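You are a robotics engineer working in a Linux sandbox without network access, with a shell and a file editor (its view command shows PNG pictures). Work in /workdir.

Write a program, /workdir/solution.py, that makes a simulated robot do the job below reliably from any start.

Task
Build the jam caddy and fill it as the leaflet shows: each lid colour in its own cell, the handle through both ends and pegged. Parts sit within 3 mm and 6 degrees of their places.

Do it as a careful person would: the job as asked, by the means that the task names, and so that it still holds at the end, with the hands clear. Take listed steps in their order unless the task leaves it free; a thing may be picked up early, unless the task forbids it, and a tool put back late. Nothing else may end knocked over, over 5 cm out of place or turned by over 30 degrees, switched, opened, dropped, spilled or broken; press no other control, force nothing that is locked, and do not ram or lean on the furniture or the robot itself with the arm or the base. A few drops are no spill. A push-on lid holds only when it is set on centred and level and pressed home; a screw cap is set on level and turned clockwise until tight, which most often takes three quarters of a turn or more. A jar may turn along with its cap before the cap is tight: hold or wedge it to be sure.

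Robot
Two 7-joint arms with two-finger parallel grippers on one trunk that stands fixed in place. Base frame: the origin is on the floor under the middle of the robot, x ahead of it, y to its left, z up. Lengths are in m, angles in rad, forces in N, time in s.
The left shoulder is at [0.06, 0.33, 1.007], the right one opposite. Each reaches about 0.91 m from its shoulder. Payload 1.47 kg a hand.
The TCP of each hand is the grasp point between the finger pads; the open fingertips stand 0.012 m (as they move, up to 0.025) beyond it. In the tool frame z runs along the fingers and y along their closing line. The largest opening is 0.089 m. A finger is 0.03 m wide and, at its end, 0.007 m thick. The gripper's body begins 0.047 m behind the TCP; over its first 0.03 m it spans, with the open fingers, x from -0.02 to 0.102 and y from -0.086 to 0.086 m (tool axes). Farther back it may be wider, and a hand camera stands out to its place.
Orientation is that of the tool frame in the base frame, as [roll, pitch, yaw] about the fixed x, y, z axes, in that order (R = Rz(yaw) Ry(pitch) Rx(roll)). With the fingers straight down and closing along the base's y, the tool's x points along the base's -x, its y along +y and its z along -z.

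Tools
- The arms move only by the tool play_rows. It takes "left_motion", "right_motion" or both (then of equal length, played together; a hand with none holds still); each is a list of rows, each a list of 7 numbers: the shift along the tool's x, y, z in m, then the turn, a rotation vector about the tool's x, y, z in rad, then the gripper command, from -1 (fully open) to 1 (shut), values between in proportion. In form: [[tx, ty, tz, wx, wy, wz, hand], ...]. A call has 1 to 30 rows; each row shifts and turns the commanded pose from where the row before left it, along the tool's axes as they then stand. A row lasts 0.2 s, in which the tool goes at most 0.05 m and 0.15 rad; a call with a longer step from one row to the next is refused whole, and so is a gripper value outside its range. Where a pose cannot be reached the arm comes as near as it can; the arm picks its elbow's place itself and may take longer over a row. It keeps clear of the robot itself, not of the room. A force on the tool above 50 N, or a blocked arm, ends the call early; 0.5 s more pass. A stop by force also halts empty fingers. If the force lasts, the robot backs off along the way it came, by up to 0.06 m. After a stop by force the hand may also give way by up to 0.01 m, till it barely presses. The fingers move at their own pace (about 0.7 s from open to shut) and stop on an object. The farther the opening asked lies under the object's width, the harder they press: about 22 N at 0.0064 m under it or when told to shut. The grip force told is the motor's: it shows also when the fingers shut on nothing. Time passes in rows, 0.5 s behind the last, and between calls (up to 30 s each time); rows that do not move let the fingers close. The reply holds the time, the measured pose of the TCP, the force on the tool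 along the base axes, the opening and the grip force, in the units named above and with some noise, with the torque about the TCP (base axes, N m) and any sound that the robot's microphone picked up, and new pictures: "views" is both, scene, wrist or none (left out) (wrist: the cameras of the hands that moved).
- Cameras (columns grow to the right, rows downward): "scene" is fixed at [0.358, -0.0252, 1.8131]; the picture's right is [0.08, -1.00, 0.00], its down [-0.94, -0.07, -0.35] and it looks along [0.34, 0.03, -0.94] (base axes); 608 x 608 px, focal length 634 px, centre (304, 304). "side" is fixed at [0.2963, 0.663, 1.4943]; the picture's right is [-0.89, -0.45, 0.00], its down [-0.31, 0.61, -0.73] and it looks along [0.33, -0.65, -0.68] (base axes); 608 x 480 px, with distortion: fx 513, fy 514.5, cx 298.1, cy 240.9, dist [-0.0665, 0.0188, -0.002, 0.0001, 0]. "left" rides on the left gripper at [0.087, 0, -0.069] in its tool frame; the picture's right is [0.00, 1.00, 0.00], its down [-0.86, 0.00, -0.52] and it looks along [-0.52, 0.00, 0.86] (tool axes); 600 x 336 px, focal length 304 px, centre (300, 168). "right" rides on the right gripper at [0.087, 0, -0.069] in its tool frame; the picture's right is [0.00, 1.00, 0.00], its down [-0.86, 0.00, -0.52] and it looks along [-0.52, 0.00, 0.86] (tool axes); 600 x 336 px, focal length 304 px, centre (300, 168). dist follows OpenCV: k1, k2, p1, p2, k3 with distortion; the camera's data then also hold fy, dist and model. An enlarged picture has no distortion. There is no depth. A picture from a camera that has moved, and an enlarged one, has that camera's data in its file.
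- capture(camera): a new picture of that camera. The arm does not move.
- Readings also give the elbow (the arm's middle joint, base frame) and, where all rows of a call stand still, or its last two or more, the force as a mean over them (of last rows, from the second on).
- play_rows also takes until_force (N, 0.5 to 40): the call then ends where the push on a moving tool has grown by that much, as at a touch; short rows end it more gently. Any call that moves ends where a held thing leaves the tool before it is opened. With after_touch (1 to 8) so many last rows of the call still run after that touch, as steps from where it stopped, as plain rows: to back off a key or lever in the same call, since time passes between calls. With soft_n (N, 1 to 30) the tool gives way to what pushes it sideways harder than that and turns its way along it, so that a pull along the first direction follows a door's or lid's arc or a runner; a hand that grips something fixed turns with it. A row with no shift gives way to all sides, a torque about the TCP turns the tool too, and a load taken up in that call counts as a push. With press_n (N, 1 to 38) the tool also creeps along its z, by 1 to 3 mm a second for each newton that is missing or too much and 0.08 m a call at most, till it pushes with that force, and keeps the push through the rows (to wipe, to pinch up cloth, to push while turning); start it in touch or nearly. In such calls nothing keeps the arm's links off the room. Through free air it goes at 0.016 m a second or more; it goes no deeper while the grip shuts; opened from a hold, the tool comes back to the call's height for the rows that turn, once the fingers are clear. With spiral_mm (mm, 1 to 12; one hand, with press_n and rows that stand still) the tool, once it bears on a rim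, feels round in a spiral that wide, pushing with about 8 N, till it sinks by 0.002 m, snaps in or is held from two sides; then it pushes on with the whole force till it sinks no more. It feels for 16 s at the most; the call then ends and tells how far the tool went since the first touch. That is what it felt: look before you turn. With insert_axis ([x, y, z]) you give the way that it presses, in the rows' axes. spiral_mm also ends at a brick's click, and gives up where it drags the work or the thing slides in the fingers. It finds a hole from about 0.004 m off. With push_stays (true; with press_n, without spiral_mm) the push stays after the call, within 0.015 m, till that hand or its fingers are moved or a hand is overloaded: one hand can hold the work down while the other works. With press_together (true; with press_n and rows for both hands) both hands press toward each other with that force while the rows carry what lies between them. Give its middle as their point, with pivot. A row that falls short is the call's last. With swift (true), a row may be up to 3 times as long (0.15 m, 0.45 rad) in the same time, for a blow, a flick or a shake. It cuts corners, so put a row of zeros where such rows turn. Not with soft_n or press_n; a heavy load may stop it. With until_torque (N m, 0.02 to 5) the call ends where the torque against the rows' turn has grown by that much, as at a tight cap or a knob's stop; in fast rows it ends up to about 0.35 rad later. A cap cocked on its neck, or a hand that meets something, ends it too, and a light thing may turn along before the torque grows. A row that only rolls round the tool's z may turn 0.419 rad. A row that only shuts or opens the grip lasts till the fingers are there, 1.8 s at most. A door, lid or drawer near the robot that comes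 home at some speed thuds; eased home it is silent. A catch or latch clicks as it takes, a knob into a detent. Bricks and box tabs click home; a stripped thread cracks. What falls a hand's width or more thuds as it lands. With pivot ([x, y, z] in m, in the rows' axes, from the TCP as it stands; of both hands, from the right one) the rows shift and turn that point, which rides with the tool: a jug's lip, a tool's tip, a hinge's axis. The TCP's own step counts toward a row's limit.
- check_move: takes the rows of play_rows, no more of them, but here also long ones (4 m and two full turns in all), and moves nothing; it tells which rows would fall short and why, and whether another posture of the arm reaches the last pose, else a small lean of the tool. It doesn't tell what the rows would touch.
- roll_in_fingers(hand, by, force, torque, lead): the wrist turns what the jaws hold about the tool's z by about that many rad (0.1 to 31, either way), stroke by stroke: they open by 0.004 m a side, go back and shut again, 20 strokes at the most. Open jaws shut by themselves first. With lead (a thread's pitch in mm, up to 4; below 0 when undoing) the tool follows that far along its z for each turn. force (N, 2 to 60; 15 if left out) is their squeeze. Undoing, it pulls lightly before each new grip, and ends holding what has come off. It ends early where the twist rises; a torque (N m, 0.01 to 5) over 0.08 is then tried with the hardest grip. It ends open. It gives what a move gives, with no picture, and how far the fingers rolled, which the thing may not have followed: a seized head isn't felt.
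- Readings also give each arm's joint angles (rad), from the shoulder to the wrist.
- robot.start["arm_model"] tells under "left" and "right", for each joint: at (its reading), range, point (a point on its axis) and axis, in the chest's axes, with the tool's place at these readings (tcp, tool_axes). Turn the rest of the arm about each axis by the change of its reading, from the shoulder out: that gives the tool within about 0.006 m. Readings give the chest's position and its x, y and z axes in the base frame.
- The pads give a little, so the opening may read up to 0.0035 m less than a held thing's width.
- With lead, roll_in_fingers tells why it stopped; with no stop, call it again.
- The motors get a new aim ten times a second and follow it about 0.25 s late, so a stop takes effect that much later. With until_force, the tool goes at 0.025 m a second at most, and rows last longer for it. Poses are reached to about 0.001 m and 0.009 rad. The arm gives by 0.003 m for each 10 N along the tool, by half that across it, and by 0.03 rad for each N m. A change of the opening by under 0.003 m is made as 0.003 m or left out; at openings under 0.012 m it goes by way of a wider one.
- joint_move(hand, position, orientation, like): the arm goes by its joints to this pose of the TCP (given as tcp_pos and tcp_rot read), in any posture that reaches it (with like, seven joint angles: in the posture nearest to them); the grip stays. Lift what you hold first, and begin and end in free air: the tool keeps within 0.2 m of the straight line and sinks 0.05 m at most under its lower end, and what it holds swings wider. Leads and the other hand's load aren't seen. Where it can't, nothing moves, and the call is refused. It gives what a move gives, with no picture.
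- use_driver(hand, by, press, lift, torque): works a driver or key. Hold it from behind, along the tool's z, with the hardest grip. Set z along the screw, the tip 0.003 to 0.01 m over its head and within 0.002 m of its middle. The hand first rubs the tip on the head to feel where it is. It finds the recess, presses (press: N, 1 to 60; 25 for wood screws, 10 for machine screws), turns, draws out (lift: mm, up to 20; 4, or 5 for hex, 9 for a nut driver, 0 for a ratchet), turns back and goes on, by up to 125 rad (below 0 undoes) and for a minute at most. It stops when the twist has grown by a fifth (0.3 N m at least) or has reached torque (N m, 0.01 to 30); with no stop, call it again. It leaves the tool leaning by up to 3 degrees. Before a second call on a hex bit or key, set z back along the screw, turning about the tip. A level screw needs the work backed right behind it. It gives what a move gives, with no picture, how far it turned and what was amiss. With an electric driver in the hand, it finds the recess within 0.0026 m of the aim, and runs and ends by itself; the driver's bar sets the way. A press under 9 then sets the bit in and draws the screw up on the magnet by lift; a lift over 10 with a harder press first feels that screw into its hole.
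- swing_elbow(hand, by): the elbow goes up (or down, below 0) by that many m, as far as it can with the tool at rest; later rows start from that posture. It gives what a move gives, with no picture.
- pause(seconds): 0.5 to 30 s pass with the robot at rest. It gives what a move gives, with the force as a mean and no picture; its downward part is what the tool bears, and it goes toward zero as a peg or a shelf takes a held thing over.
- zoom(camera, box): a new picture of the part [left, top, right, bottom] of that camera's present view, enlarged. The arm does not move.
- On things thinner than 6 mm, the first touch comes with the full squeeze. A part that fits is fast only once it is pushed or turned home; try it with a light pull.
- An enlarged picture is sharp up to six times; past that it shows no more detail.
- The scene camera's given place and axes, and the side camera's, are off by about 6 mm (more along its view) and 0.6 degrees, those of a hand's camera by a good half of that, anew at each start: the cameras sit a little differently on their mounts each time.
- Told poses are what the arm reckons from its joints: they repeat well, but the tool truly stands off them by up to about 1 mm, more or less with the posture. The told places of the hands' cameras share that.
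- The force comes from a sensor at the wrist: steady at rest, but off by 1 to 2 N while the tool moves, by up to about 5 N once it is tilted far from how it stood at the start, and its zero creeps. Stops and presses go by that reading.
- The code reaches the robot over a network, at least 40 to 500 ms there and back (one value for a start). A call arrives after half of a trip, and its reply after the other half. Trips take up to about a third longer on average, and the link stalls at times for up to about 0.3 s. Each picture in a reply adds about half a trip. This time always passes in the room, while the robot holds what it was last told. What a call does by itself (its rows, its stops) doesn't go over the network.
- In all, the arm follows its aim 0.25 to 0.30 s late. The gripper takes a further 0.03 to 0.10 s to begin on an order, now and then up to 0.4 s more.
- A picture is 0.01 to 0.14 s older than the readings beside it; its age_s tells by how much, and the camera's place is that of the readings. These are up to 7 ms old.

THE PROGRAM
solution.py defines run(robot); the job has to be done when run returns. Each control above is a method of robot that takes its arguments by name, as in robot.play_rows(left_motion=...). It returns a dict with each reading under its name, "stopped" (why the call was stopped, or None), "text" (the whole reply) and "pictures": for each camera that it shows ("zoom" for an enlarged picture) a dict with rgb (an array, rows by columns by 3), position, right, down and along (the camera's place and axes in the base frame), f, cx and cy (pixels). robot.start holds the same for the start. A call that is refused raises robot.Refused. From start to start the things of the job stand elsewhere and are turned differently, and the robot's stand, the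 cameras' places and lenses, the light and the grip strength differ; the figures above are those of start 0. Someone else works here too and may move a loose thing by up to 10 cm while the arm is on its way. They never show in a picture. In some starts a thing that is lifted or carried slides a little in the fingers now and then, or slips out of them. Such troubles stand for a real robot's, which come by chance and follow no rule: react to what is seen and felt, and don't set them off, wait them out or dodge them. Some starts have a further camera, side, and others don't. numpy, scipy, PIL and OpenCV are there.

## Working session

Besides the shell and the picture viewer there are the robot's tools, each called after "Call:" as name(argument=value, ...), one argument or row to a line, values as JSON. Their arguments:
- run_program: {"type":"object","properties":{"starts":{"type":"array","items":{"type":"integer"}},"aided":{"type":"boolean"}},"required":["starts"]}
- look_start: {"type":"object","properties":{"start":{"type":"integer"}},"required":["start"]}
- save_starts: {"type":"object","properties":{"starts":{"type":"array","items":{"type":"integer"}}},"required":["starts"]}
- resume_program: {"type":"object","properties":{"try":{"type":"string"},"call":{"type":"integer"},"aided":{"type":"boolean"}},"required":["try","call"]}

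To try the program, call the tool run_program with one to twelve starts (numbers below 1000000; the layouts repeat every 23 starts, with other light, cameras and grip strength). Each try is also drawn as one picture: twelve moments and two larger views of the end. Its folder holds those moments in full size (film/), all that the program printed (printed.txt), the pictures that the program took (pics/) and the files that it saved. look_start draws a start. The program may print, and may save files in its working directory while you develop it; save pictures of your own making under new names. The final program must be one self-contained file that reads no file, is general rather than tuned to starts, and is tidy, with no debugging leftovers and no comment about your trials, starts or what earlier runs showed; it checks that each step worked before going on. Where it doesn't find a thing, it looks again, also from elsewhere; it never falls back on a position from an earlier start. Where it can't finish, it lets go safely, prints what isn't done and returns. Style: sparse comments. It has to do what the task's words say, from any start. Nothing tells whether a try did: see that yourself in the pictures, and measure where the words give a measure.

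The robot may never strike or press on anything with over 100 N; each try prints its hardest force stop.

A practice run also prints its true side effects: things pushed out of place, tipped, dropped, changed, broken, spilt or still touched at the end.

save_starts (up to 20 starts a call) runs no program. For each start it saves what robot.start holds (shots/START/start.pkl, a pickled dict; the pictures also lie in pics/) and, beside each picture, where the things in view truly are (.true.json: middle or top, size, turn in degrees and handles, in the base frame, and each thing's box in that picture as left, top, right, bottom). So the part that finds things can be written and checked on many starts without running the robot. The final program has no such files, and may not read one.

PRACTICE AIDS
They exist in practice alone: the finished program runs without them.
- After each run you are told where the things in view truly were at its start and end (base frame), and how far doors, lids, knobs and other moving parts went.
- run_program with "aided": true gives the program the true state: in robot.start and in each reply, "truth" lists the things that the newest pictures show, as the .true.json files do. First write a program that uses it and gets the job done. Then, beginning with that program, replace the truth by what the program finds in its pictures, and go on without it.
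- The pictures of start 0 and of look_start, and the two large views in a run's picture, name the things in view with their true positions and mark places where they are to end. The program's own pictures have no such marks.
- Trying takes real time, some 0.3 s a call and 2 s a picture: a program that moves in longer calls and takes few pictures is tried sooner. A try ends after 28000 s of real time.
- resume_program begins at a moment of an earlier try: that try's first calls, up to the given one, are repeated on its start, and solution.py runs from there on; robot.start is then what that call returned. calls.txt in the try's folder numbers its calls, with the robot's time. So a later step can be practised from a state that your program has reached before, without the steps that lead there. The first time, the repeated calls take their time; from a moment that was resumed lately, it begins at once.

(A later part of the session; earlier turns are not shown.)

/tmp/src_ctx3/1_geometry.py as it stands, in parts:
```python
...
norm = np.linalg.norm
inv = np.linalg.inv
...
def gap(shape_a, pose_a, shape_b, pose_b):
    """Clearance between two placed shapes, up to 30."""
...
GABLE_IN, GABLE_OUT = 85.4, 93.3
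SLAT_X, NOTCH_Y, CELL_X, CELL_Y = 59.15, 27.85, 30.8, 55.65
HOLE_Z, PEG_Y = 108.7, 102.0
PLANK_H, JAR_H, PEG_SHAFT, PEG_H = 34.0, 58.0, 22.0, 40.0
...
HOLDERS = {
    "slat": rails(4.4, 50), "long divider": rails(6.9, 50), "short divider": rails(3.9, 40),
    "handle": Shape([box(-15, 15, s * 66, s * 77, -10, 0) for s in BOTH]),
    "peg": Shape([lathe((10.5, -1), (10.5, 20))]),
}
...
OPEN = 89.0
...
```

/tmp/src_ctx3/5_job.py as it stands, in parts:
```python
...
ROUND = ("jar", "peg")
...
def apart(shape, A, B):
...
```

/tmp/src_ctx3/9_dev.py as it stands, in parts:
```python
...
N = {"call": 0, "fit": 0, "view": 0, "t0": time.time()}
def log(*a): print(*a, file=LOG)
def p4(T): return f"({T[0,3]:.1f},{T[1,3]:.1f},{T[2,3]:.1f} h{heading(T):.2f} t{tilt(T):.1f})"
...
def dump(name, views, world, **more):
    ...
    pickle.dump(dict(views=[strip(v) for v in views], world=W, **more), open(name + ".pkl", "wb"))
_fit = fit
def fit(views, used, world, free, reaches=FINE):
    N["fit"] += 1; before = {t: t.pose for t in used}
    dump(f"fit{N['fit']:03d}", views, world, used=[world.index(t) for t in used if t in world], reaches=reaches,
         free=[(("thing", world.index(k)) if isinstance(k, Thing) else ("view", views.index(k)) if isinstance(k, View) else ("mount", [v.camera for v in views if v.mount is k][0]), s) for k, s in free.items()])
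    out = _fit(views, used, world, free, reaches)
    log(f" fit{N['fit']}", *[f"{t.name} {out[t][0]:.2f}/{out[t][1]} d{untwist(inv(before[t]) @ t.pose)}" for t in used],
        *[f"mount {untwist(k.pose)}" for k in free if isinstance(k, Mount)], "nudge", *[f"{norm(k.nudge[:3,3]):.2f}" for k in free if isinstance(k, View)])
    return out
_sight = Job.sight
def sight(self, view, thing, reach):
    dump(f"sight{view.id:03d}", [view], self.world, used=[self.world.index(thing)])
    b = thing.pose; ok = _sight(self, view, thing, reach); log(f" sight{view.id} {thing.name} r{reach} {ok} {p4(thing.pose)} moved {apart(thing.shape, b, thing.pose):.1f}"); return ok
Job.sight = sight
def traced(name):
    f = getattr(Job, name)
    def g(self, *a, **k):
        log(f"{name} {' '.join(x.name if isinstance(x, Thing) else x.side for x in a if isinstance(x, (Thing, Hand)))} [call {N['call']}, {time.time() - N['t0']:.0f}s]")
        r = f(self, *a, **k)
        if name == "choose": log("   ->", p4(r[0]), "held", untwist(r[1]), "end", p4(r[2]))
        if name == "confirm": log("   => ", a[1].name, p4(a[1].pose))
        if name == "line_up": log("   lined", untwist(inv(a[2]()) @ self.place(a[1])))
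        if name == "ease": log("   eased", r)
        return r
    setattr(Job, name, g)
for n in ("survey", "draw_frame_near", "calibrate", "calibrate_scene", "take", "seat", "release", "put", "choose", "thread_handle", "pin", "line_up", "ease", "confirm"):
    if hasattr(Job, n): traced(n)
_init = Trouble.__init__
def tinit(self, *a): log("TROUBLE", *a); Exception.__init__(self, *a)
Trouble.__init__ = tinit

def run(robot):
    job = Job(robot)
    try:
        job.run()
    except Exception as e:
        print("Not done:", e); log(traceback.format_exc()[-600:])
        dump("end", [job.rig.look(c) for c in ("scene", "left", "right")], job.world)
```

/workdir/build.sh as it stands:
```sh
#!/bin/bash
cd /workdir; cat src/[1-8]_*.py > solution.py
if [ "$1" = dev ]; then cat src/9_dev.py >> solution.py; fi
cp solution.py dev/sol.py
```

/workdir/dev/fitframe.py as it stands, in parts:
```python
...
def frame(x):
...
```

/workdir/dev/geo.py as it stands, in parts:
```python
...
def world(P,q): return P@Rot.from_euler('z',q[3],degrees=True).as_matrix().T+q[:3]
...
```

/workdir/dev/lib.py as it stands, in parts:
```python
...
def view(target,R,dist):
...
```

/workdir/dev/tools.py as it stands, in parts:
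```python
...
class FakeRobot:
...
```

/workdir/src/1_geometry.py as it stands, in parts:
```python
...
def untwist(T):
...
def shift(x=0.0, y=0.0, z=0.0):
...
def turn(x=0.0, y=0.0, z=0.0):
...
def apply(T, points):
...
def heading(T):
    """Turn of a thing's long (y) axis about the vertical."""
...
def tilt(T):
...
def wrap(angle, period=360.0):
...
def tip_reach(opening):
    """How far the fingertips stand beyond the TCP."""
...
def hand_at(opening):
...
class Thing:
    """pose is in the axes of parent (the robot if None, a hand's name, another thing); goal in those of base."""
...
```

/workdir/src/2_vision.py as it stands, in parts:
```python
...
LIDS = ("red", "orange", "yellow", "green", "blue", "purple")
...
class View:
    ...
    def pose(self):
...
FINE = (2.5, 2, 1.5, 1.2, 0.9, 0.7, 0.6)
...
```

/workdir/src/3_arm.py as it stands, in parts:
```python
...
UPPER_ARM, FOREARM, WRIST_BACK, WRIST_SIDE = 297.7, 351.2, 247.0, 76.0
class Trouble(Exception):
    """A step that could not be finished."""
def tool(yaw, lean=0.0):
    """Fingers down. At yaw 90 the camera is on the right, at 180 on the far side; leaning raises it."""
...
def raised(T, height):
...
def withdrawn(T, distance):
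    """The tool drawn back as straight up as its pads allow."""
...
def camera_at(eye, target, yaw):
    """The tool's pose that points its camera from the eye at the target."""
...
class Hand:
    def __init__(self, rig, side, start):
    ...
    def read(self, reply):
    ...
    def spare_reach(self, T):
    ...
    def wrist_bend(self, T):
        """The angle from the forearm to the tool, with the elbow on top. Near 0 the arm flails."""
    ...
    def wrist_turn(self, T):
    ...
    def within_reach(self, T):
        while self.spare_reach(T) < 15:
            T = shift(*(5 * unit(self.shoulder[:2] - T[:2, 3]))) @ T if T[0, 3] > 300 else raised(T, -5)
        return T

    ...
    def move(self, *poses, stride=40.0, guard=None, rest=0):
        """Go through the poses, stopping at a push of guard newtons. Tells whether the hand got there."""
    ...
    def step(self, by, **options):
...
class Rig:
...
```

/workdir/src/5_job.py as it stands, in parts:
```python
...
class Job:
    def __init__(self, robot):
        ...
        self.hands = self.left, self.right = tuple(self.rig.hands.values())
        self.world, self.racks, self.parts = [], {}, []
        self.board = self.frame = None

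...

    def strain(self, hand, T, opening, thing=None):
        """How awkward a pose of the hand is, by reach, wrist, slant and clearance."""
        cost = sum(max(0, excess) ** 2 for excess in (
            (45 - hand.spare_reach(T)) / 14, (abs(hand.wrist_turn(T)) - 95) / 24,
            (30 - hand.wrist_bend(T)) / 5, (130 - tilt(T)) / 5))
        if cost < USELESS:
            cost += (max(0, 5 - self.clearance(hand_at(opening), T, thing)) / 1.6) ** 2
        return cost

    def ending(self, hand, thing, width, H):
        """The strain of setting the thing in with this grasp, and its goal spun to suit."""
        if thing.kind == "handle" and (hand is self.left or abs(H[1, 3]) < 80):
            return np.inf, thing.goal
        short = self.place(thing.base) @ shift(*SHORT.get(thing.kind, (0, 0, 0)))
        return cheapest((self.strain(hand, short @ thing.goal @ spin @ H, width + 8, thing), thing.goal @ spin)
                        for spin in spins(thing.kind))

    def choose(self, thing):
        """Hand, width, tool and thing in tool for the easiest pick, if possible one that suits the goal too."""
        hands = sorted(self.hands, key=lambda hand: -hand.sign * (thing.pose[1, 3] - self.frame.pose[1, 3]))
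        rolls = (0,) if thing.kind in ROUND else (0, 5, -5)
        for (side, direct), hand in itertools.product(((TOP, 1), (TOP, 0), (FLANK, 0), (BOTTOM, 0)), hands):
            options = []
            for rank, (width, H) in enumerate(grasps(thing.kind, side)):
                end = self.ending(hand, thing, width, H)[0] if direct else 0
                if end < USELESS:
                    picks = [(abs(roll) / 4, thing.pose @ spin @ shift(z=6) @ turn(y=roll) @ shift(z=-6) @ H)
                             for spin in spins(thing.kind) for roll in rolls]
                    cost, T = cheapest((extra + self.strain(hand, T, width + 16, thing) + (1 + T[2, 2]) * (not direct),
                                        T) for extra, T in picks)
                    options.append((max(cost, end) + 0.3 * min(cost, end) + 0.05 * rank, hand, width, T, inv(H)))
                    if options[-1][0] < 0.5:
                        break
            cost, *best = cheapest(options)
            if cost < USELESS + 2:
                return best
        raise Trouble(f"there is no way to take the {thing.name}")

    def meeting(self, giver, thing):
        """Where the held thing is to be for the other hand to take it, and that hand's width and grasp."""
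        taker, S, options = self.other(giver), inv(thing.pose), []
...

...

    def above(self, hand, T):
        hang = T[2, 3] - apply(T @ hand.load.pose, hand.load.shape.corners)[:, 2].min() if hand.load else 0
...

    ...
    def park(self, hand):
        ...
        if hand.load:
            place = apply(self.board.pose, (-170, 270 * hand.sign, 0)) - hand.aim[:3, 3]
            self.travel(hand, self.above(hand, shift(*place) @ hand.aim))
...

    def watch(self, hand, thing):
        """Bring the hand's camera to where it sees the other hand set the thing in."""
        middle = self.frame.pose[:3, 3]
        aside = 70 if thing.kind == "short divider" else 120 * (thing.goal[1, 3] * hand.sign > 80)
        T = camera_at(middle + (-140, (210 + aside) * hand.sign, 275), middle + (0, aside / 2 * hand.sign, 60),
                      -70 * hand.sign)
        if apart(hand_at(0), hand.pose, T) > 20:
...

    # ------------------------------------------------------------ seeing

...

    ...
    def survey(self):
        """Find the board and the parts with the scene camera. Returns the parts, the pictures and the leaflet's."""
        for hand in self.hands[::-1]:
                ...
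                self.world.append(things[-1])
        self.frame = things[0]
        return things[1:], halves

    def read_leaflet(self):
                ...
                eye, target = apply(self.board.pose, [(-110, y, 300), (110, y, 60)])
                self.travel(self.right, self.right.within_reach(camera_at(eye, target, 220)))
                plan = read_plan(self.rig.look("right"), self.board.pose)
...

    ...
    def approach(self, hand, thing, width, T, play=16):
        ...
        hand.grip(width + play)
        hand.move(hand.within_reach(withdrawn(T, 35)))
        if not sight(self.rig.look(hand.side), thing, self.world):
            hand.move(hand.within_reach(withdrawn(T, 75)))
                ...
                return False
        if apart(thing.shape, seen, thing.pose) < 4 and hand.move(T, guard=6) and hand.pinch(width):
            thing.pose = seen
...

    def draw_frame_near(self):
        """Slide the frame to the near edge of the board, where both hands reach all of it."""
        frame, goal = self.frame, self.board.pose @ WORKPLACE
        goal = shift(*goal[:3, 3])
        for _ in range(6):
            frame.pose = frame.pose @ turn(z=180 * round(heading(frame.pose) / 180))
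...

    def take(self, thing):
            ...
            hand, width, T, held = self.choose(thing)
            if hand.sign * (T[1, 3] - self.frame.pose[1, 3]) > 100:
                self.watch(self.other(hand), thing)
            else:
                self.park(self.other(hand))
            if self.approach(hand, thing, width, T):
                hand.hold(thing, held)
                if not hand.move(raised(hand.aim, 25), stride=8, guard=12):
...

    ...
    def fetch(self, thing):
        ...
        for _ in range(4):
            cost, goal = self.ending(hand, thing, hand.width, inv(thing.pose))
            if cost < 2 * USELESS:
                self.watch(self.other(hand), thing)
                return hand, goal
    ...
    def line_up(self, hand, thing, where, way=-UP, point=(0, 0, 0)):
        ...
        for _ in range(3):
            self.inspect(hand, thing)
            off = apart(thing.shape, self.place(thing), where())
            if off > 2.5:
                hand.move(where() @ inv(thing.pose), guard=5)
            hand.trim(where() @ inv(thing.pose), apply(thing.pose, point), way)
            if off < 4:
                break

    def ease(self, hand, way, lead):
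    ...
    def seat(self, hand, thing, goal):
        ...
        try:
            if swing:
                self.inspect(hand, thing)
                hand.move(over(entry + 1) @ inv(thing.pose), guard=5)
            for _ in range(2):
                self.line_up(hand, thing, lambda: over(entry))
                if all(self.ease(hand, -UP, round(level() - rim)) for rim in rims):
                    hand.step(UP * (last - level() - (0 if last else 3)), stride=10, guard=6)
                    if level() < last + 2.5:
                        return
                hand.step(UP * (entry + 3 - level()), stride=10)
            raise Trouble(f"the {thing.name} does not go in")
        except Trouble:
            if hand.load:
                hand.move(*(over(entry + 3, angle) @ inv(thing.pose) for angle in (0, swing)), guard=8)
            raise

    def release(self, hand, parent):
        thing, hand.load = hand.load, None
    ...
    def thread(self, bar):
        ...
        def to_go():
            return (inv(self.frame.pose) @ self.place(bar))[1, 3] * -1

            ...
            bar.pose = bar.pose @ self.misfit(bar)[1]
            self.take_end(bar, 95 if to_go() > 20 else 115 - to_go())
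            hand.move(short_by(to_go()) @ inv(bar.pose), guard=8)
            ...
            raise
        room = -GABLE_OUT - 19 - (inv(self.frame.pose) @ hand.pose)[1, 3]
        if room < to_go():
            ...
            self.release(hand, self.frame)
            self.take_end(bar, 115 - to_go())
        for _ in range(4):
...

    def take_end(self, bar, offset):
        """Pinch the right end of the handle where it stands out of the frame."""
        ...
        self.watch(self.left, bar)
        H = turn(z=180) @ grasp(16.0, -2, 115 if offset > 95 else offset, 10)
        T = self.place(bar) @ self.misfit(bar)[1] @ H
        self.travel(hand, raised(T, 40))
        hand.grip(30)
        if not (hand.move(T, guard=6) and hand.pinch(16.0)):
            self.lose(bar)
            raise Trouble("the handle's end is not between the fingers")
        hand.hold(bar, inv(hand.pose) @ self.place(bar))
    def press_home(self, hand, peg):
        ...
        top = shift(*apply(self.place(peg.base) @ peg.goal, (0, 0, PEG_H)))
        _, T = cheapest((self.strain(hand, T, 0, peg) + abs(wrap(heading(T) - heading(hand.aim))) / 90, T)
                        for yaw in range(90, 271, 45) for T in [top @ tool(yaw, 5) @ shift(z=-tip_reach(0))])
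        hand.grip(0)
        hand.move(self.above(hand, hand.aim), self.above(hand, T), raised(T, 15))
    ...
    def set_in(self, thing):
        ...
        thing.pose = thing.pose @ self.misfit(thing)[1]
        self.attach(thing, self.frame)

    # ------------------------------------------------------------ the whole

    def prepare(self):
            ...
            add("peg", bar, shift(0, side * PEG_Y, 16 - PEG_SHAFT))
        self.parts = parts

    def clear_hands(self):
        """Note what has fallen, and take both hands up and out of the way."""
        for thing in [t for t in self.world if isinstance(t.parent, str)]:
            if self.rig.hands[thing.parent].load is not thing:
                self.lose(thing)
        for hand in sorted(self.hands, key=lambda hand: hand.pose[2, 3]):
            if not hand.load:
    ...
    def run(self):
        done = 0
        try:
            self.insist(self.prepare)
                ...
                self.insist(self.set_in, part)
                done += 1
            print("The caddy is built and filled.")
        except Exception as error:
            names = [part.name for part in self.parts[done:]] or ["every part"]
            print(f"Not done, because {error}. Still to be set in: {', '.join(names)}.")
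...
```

```bash
cd /workdir && python - <<'E'
def sub(f,*pairs):
    s=open(f).read()
    for a,b in pairs:
        assert s.count(a)==1,(f,a,s.count(a))
        s=s.replace(a,b)
    open(f,'w').write(s)
sub('src/3_arm.py',(" @ T if T[0, 3] > 300 else raised(T, -5)"," @ T"))
sub('src/5_job.py',
("self.world, self.racks, self.parts = [], {}, []\n        self.board = self.frame = None","self.world, self.racks, self.parts, self.done = [], {}, [], []\n        self.board = self.frame = self.workplace = None"),
("(-170, 270 * hand.sign, 0)","(-170, 230 * hand.sign, 0)"),
("camera_at(eye, target, 220)","camera_at(eye, target, 290)"),
("""        hand.move(hand.within_reach(withdrawn(T, 35)))
        if not sight(""","""        hand.move(withdrawn(T, 35))
        if not sight("""),
("if apart(thing.shape, seen, thing.pose) < 4 and hand.move(T, guard=6)","if hand.move(T, guard=6)"),
("""        frame, goal = self.frame, self.board.pose @ WORKPLACE
        goal = shift(*goal[:3, 3])
""","""        frame, goal = self.frame, self.workplace
"""),
("""        self.frame = things[0]
""","""        self.frame, self.workplace = things[0], shift(*(self.board.pose @ WORKPLACE)[:3, 3])
"""),
('''Returns the parts, the pictures and the leaflet's."""''','''Returns the parts and the pictures."""'''),
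("""            if cost < 2 * USELESS:
                self.watch(""","""            if cost < USELESS + 5:
                if not self.on_own_side(hand, hand.pose):
                    self.park(hand)
                self.watch("""),
("if hand.sign * (T[1, 3] - self.frame.pose[1, 3]) > 100:","if self.on_own_side(hand, T):"),
("""    def above(self, hand, T):""","""    def on_own_side(self, hand, T):
        return hand.sign * (T[1, 3] - self.frame.pose[1, 3]) > 100

    def above(self, hand, T):"""),
("""        try:
            if swing:
                self.inspect(hand, thing)
                hand.move(over(entry + 1) @ inv(thing.pose), guard=5)
            for _ in range(2):
                self.line_up(hand, thing, lambda: over(entry))
                if all(self.ease(hand, -UP, round(level() - rim)) for rim in rims):
                    hand.step(UP * (last - level() - (0 if last else 3)), stride=10, guard=6)
                    if level() < last + 2.5:
                        return
                hand.step(UP * (entry + 3 - level()), stride=10)
            raise Trouble(f"the {thing.name} does not go in")
        except Trouble:
            if hand.load:
                hand.move(*(over(entry + 3, angle) @ inv(thing.pose) for angle in (0, swing)), guard=8)
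            raise
""","""        if swing:
            self.inspect(hand, thing)
            hand.move(over(entry + 1) @ inv(thing.pose), guard=5)
        for _ in range(2):
            self.line_up(hand, thing, lambda: over(entry))
            if all(self.ease(hand, -UP, round(level() - rim)) for rim in rims):
                hand.step(UP * (last - level() - (0 if last else 3)), stride=10, guard=6)
                if level() < last + 2.5:
                    return
            hand.step(UP * (entry + 3 - level()), stride=10)
        raise Trouble(f"the {thing.name} does not go in")
"""),
("return (inv(self.frame.pose) @ self.place(bar))[1, 3] * -1","return -(inv(self.frame.pose) @ self.place(bar))[1, 3]"),
("self.take_end(bar, 95 if to_go() > 20 else 115 - to_go())","self.take_end(bar)"),
("self.take_end(bar, 115 - to_go())","self.take_end(bar)"),
("room = -GABLE_OUT - 19 - (inv(self.frame.pose) @ hand.pose)[1, 3]","room = -GABLE_OUT - 20 - apply(inv(self.frame.pose) @ hand.pose, (0, 0, tip_reach(16)))[1]"),
("def take_end(self, bar, offset):","def take_end(self, bar):"),
("""        H = turn(z=180) @ grasp(16.0, -2, 115 if offset > 95 else offset, 10)
        T = self.place(bar) @ self.misfit(bar)[1] @ H
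""","""        T = self.place(bar) @ self.misfit(bar)[1] @ turn(z=180) @ grasp(16.0, -2, 115, 10)
"""),
("""        _, T = cheapest((self.strain(hand, T, 0, peg) + abs(wrap(heading(T) - heading(hand.aim))) / 90, T)
                        for yaw in range(90, 271, 45) for T in [top @ tool(yaw, 5) @ shift(z=-tip_reach(0))])
""","""        poses = [top @ tool(yaw, lean) @ shift(z=-tip_reach(0)) for lean in (5, 15, 25) for yaw in range(90, 271, 15)]
        _, T = cheapest((self.strain(hand, T, 0, peg) + abs(wrap(heading(T) - heading(hand.aim))) / 90, T) for T in poses)
"""),
("""            try:
                self.inspect(hand, thing)
                if self.misfit(thing)[0] > IN_PLACE:
                    raise Trouble(f"the {thing.name} does not sit in its place")
            except Trouble:
                self.lose(thing)
                raise
""","""            self.watch(self.other(hand), thing)
            self.inspect(hand, thing)
            if self.misfit(thing)[0] > IN_PLACE:
                raise Trouble(f"the {thing.name} does not sit in its place")
"""),
("""        self.attach(thing, self.frame)

    # ---""","""        self.attach(thing, self.frame)
        self.done.append(thing)

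    # ---"""),
("""        for thing in [t for t in self.world if isinstance(t.parent, str)]:
            if self.rig.hands[thing.parent].load is not thing:
                self.lose(thing)
""","""        for thing in [t for t in self.world if t.parent and t not in (*self.done, self.left.load, self.right.load)]:
            self.lose(thing)
"""),
("""        self.parts = parts
""","""        self.parts, self.workplace = parts, self.frame.pose
"""),
("""        done = 0
        try:""","""        try:"""),
("""                done += 1
""",""),
("self.parts[done:]]","self.parts if part not in self.done]"),
("""            self.lose(bar)
            raise Trouble("the handle's end""","""            raise Trouble("the handle's end"""),
)
s=open('src/9_dev.py').read()
a=s.index("_fit = fit"); 
s=s[:a]+'''_fit = fit
QUIET = [0]
def fit(views, used, world, free, reaches=FINE):
    if QUIET[0]: return _fit(views, used, world, free, reaches)
    N["fit"] += 1; before = {t: t.pose for t in used}
    dump(f"fit{N['fit']:03d}", views, world, used=[world.index(t) for t in used if t in world], reaches=reaches,
         free=[(("thing", world.index(k)) if isinstance(k, Thing) else ("view", views.index(k)) if isinstance(k, View) else ("mount", [v.camera for v in views if v.mount is k][0]), s) for k, s in free.items()])
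    out = _fit(views, used, world, free, reaches)
    log(f" fit{N['fit']}", *[f"{t.name} {out[t][0]:.2f}/{out[t][1]} d{untwist(inv(before[t]) @ t.pose)}" for t in used],
        *[f"mount {untwist(k.pose)}" for k in free if isinstance(k, Mount)], "nudge", *[f"{norm(k.nudge[:3,3]):.2f}" for k in free if isinstance(k, View)])
    return out
_settle = settle
def settle(views, thing, world, starts, spread):
    QUIET[0] += 1; b = starts[0][0]
    try: r = _settle(views, thing, world, starts, spread)
    finally: QUIET[0] -= 1
    N["settled"] = r
    if apart(thing.shape, b, thing.pose) > 1.5 and not N.get("sighting"): log(f" settle {thing.name} {r[0]:.2f} {r[1]:.2f} d{untwist(inv(b) @ thing.pose)}")
    return r
_sight = sight
def sight(view, thing, world, reach=0):
    if view.camera != "scene": dump(f"sight{view.id:03d}", [view], world, used=[world.index(thing)])
    N["sighting"] = 1; b = thing.pose; ok = _sight(view, thing, world, reach); N["sighting"] = 0
    log(f" sight{view.id} {thing.name} r{reach} {ok} {N['settled'][0]:.2f} {N['settled'][1]:.2f} {p4(thing.pose)} moved {apart(thing.shape, b, thing.pose):.1f}"); return ok
_carve = carve
def carve(views, thing, world, centre):
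    dump(f"carve{views[-1].id:03d}", views, world + [thing], used=[len(world)], centre=centre)
    b = _carve(views, thing, world, centre); log(f" carve{views[-1].id} {thing.name} at {centre} -> {len(b)}", b.mean(0) if len(b) else ""); return b
def traced(name):
    f = getattr(Job, name)
    def g(self, *a, **k):
        log(f"{name} {' '.join(x.name if isinstance(x, Thing) else x.side for x in a if isinstance(x, (Thing, Hand)))} [call {N['call']}, {time.time() - N['t0']:.0f}s]")
        r = f(self, *a, **k)
        if name == "choose": log("   ->", r[0].side, r[1], p4(r[2]), "held", untwist(r[3]))
        if name == "set_in": log("   => ", a[0].name, p4(a[0].pose), f"misfit {self.misfit(a[0])[0]:.1f}")
        if name == "locate": log("   found ", a[0].name, p4(a[0].pose))
        if name == "line_up": log("   lined", untwist(inv(a[2]()) @ self.place(a[1])))
        if name == "ease": log("   eased", r)
        return r
    setattr(Job, name, g)
for n in "survey draw_frame_near calibrate calibrate_scene seat release set_in choose thread take_end press_home line_up ease locate hand_over clear_hands check_frame set_down finish".split():
    traced(n)
def tinit(self, *a): log("TROUBLE", *a); Exception.__init__(self, *a)
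Trouble.__init__ = tinit
_insist = Job.insist
def insist(self, step, *a):
    try: return _insist(self, step, *a)
    except Exception:
        log(traceback.format_exc()[-900:]); dump("end", [self.rig.look(c) for c in ("scene", "left", "right")], self.world); raise
Job.insist = insist
'''
open('src/9_dev.py','w').write(s)
E
./build.sh dev; cd dev; cat > sim.py <<'E'
from tools import *
import json,sol,time
sol.log=lambda *a:None
NAMES={'caddy frame':('frame','wood',64),'side slat':('slat','paint',17),'long divider':('long divider','pine',17),'short divider':('short divider','pine',17),'handle bar':('handle','wood',8),'peg':('peg','pink',20),
 'strawberry jam jar':('jar','red',29),'apricot jam jar':('jar','orange',29),'plum jam jar':('jar','purple',29),'gooseberry jam jar':('jar','green',29),'blueberry jam jar':('jar','blue',29),'lemon jam jar':('jar','yellow',29)}
def model(cx,cy,a):
    """synthetic job with frame dragged near"""
    job=Job(FakeRobot(0)); C=shift(cx,cy,731)@turn(z=a); job.board=Thing('board',C@shift(60),'cream')
    job.frame=f=Thing('frame',shift(*(job.board.pose@WORKPLACE)[:3,3]),'wood'); P=[]
    def add(k,c,x,y,base,goal):
        t=Thing(k,C@shift(x,y,RESTING.get(k,0)),c); t.base,t.goal=base,goal; P.append(t); return t
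    add('slat','paint',-150,300,f,shift(SLAT_X,0,8)); add('slat','paint',-95,300,f,shift(-SLAT_X,0,8)); s=add('long divider','pine',-37,300,f,shift(z=8))
    add('short divider','pine',22,370,s,shift(y=-NOTCH_Y)@turn(z=90)); add('short divider','pine',22,225,s,shift(y=NOTCH_Y)@turn(z=90))
    spots=[(x,y) for x in (-145,-60) for y in (-210,-295,-380)]; np.random.shuffle(spots)
    for (r,c),col,xy in zip(itertools.product(range(2),range(3)),LIDS,spots): add('jar',col,*xy,f,shift((2*r-1)*CELL_X,(c-1)*CELL_Y,8))
    b=add('handle','wood',20,-290,f,shift(z=HOLE_Z-8))
    for sd,x in ((1,-145),(-1,-75)): add('peg','pink',x,160,b,shift(0,sd*PEG_Y,16-PEG_SHAFT))
    job.world=[job.board,f]+P+[Thing('holder',t.pose,shape=HOLDERS[t.kind]) for t in P if t.kind in HOLDERS]; job.parts=P
    return job
if __name__=='__main__':
  for cx,cy,a in ((746,-77,3),(746,61,-3),(713,-77,-3),(713,61,3)):
    job=model(cx,cy,a); out=[]; t0=time.time()
    job.travel=lambda h,T: setattr(h,'pose',T)
    for t in job.parts:
        try: h,w,T,held=job.choose(t)
        except Trouble as e: print(e); continue
        c,G=job.ending(h,t,w,inv(held)); o=job.other(h); job.watch(o,t); E=job.place(t.base)@G@inv(held)
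        g=min(gap(hand_at(89),raised(E,z),hand_at(89),o.pose) for z in (0,50,100))
        out.append(f'{t.kind[:4]}:{h.side[0]} y{heading(T)%360:.0f}>{heading(E)%360:.0f} l{180-tilt(E):.0f} c{job.strain(h,T,w+16,t):.1f}/{c:.1f} g{g:.0f} b{o.wrist_bend(o.pose):.0f}')
        t.pose,t.parent=t.goal,t.base
    print(cx,cy,a,round(time.time()-t0),' | '.join(out))
E
python sim.py; python -c "
from tools import *
import os
print(np.array([[FakeRobot(n).start[s+'_tcp_pos'] for s in ('left','right')] for n in os.listdir('/workdir/shots') if n.isdigit()]).max(0))"
```

```text
746 -77 3 9 slat:l y93>90 l25 c2.7/1.1 g30 b41 | slat:l y93>90 l20 c2.0/0.0 g30 b41 | long:l y93>90 l15 c1.9/0.0 g30 b41 | shor:l y93>180 l15 c0.7/0.0 g30 b47 | shor:l y93>180 l20 c1.4/1.0 g30 b47 | jar:r y108>105 l10 c0.0/0.0 g30 b39 | jar:r y93>120 l10 c0.0/0.0 g5 b39 | jar:r y93>255 l10 c0.0/0.0 g6 b39 | jar:r y108>75 l20 c0.0/2.5 g30 b39 | jar:r y93>285 l20 c0.0/0.4 g30 b39 | jar:r y93>285 l20 c0.0/0.4 g26 b39 | hand:r y93>270 l10 c1.8/0.5 g30 b39 | peg:l y93>90 l20 c0.0/0.0 g30 b41 | peg:l y93>135 l20 c0.0/0.2 g30 b52
746 61 -3 5 slat:l y267>90 l20 c2.0/0.0 g30 b39 | slat:l y267>90 l20 c2.0/0.0 g30 b39 | long:l y267>90 l15 c1.9/0.0 g30 b39 | shor:l y267>180 l15 c2.5/0.5 g30 b40 | shor:l y87>180 l15 c3.6/2.2 g30 b40 | jar:r y117>105 l10 c0.0/0.5 g30 b41 | jar:r y102>240 l10 c0.0/0.0 g30 b41 | jar:r y102>255 l10 c0.0/0.0 g6 b41 | jar:r y102>240 l0 c0.0/3.4 g30 b41 | jar:r y117>285 l20 c0.0/1.4 g30 b41 | jar:r y117>270 l20 c0.0/4.7 g30 b41 | hand:r y267>270 l10 c0.4/0.4 g30 b41 | peg:l y87>90 l20 c0.0/0.0 g30 b39 | peg:l y87>225 l20 c0.0/0.1 g15 b43
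713 -77 -3 9 slat:l y87>90 l20 c2.0/0.0 g30 b40 | slat:l y87>90 l20 c2.0/0.0 g30 b40 | long:l y87>90 l15 c1.9/0.0 g30 b40 | shor:l y87>180 l15 c0.8/0.0 g30 b46 | shor:l y87>180 l15 c2.0/0.0 g30 b46 | jar:r y87>105 l10 c0.0/0.1 g30 b38 | jar:r y87>120 l10 c0.0/0.0 g5 b38 | jar:r y87>255 l10 c0.0/0.0 g6 b38 | jar:r y102>75 l20 c0.0/2.7 g30 b38 | jar:r y102>285 l20 c0.0/0.4 g30 b38 | jar:r y102>285 l20 c0.0/0.4 g26 b38 | hand:r y87>270 l20 c0.3/0.2 g30 b38 | peg:l y87>90 l20 c0.0/0.0 g30 b40 | peg:l y87>195 l30 c0.0/0.2 g17 b52
713 61 3 7 slat:l y93>90 l20 c2.1/0.0 g30 b38 | slat:l y93>90 l20 c2.0/0.0 g30 b38 | long:l y93>90 l15 c1.9/0.0 g30 b38 | shor:l y273>180 l15 c0.5/1.0 g30 b40 | shor:l y93>180 l15 c0.5/3.2 g30 b40 | jar:r y108>270 l0 c0.0/0.0 g30 b40 | jar:r y93>240 l10 c0.0/0.0 g30 b40 | jar:r y108>255 l10 c0.0/0.0 g6 b40 | jar:r y93>240 l0 c0.0/2.9 g30 b40 | jar:r y123>285 l20 c0.0/0.4 g30 b40 | jar:r y123>285 l20 c0.0/0.5 g26 b40 | hand:r y273>270 l10 c0.0/0.5 g30 b40 | peg:l y93>90 l20 c0.0/0.0 g30 b38 | peg:l y93>225 l20 c0.0/0.1 g15 b43
[[ 0.5   0.64  1.1 ]
 [ 0.57 -0.15  1.1 ]]
```

```bash
cd /workdir && cat > dev/ed.py <<'E'
def sub(f,*pairs):
    f='/workdir/src/'+f; s=open(f).read()
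    for a,b in pairs:
        assert s.count(a)==1,(f,a,s.count(a))
        s=s.replace(a,b)
    open(f,'w').write(s)
def between(f,a,b,new):
    f='/workdir/src/'+f; s=open(f).read(); i=s.index(a); j=s.index(b,i); open(f,'w').write(s[:i]+new+s[j:])
E
cd dev; python - <<'E'
from ed import *
between('5_job.py','    def strain(','    def meeting(','''    def strain(self, hand, T, opening, thing=None):
        """How awkward a pose of the hand is, by reach, wrist, slant, nearness to the wall and clearance."""
        outward = -apply(inv(self.board.pose) @ T, (0, 0, -WRIST_BACK))[1]
        cost = sum(max(0, excess) ** 2 for excess in (
            (45 - hand.spare_reach(T)) / 14, (abs(hand.wrist_turn(T)) - 95) / 24,
            (30 - hand.wrist_bend(T)) / 5, (130 - tilt(T)) / 5, (outward - 400) / 18))
        if cost < USELESS:
            cost += (max(0, 5 - self.clearance(hand_at(opening), T, thing)) / 1.6) ** 2
        return cost

    def post(self, hand, thing):
        """Where the hand's camera sees the other hand set the thing in."""
        aside = hand.sign * (70 if thing.kind == "short divider" else 120 * (thing.goal[1, 3] * hand.sign > 80))
        middle = self.frame.pose[:3, 3]
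        return camera_at(middle + (-140, 210 * hand.sign + aside, 275), middle + (0, aside / 2, 60), -70 * hand.sign)

    def ending(self, hand, thing, width, H):
        """The strain of setting the thing in with this grasp, its goal spun to suit, and the tool there."""
        options, post = [], self.post(self.other(hand), thing)
        for goal in (thing.goal @ spin for spin in spins(thing.kind)):
            T = self.place(thing.base) @ shift(*SHORT.get(thing.kind, (0, 0, 0))) @ goal @ H
            cost = self.strain(hand, T, width + 8, thing)
            if thing.kind == "handle" and (hand is self.left or (goal @ H)[1, 3] > -80):
                cost = np.inf
            if cost < USELESS:
                room = min(gap(hand_at(OPEN), raised(T, z), hand_at(OPEN), post) for z in (50, 110))
                cost += (max(0, 25 - room) / 8) ** 2
            options.append((cost, goal, T))
        return cheapest(options)

    def choose(self, thing):
        """Hand, width, tool and thing in tool for the easiest pick, if possible one that suits the goal too."""
        hands = sorted(self.hands, key=lambda hand: -hand.sign * (thing.pose[1, 3] - self.frame.pose[1, 3]))
        rolls = (0,) if thing.kind in ROUND else (0, 5, -5)
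        for (side, direct), hand in itertools.product(((TOP, 1), (TOP, 0), (FLANK, 0), (BOTTOM, 0)), hands):
            options = []
            for rank, (width, H) in enumerate(grasps(thing.kind, side)):
                end, _, liked = self.ending(hand, thing, width, H) if direct else (0, None, tool(180))
                if end < USELESS:
                    cost, T = cheapest(
                        (self.strain(hand, T, width + 16, thing) + abs(roll) / 4 + 1 - T[:3, 2] @ liked[:3, 2]
                         + abs(heading(T) % 360 - heading(liked) % 360) / 300, T)
                        for spin in spins(thing.kind) for roll in rolls
                        for T in [thing.pose @ spin @ shift(z=6) @ turn(y=roll) @ shift(z=-6) @ H])
                    options.append((max(cost, end) + 0.3 * min(cost, end) + 0.05 * rank, hand, width, T, inv(H)))
                    if options[-1][0] < 0.6:
                        break
            cost, *best = cheapest(options)
            if cost < USELESS + 2:
                return best
        raise Trouble(f"there is no way to take the {thing.name}")

''')
between('5_job.py','    def watch(','    # ------------------------------------------------------------ seeing','''    def watch(self, hand, thing):
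        T = self.post(hand, thing)
        if apart(hand_at(0), hand.pose, T) > 20:
            self.travel(hand, T)

''')
sub('5_job.py',("cost, goal = self.ending(","cost, goal, _ = self.ending("))
E
sed -i 's/c,G=job.ending/c,G,_=job.ending/' sim.py; cd ..; ./build.sh dev; cd dev; python sim.py
```

```text
746 -77 3 9 slat:l y93>90 l25 c2.7/1.1 g30 b41 | slat:l y93>90 l20 c2.0/0.0 g30 b41 | long:l y93>90 l15 c1.9/0.0 g30 b41 | shor:l y93>180 l15 c0.7/0.0 g30 b47 | shor:l y93>180 l20 c1.4/1.0 g30 b47 | jar:r y108>105 l10 c0.0/0.0 g30 b39 | jar:r y243>240 l10 c0.0/0.0 g30 b39 | jar:r y108>240 l20 c0.0/4.2 g7 b39 | jar:r y78>75 l20 c0.0/2.5 g30 b39 | jar:r y273>285 l20 c0.0/0.4 g30 b39 | jar:r y258>285 l20 c0.0/0.4 g26 b39 | hand:r y93>270 l10 c1.8/0.5 g30 b39 | peg:l y93>90 l20 c0.0/0.0 g30 b41 | peg:l y108>135 l20 c0.0/0.2 g30 b52
746 61 -3 6 slat:l y87>90 l15 c2.1/0.0 g30 b39 | slat:l y87>90 l15 c2.1/0.0 g30 b39 | long:l y87>90 l15 c2.0/0.0 g30 b39 | shor:l y267>180 l15 c2.5/0.5 g30 b40 | shor:l y87>180 l15 c3.6/2.2 g30 b40 | jar:r y117>105 l10 c0.0/0.5 g30 b41 | jar:r y207>240 l10 c0.0/0.0 g30 b41 | jar:r y237>240 l20 c0.0/3.5 g7 b41 | jar:r y237>240 l0 c0.0/3.4 g30 b41 | jar:r y267>285 l20 c0.0/1.4 g30 b41 | jar:r y117>270 l20 c0.0/4.7 g30 b41 | hand:r y267>270 l0 c2.3/0.2 g30 b41 | peg:l y87>90 l20 c0.0/0.0 g30 b39 | peg:l y117>225 l20 c0.0/0.1 g15 b43
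713 -77 -3 11 slat:l y87>90 l20 c2.0/0.0 g30 b40 | slat:l y87>90 l20 c2.0/0.0 g30 b40 | long:l y87>90 l15 c1.9/0.0 g30 b40 | shor:l y267>180 l15 c0.8/0.0 g30 b46 | shor:l y87>180 l15 c2.0/0.0 g30 b46 | jar:r y102>105 l10 c0.0/0.1 g30 b38 | jar:r y207>240 l10 c0.0/0.0 g30 b38 | jar:r y102>255 l20 c0.0/4.9 g7 b38 | jar:r y87>75 l20 c0.0/2.7 g30 b38 | jar:r y267>285 l20 c0.0/0.4 g30 b38 | jar:r y267>285 l20 c0.0/0.4 g26 b38 | hand:r y87>270 l10 c0.1/0.5 g30 b38 | peg:l y87>90 l20 c0.0/0.0 g30 b40 | peg:l y117>180 l20 c0.0/0.0 g30 b52
713 61 3 9 slat:l y93>90 l20 c2.1/0.0 g30 b38 | slat:l y93>90 l20 c2.0/0.0 g30 b38 | long:l y93>90 l15 c1.9/0.0 g30 b38 | shor:l y273>180 l15 c0.5/1.0 g30 b40 | shor:l y93>180 l15 c0.5/3.2 g30 b40 | jar:r y108>105 l10 c0.0/0.5 g30 b40 | jar:r y243>240 l10 c0.0/0.0 g30 b40 | jar:r y243>240 l20 c0.0/3.9 g7 b40 | jar:r y243>240 l0 c0.0/2.9 g30 b40 | jar:r y138>285 l20 c0.0/0.4 g30 b40 | jar:r y123>285 l20 c0.0/0.5 g26 b40 | hand:r y273>270 l0 c3.0/0.3 g30 b40 | peg:l y93>90 l20 c0.0/0.0 g30 b38 | peg:l y108>225 l20 c0.0/0.1 g15 b43
```

```bash
cd /workdir && wc -l src/* && ls runs | tail -5
```

```text
  261 src/1_geometry.py
  329 src/2_vision.py
  208 src/3_arm.py
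   98 src/4_world.py
  702 src/5_job.py
   81 src/9_dev.py
 1679 total
014_start6
014_start7
014_start8
014_start9
015_start7
```

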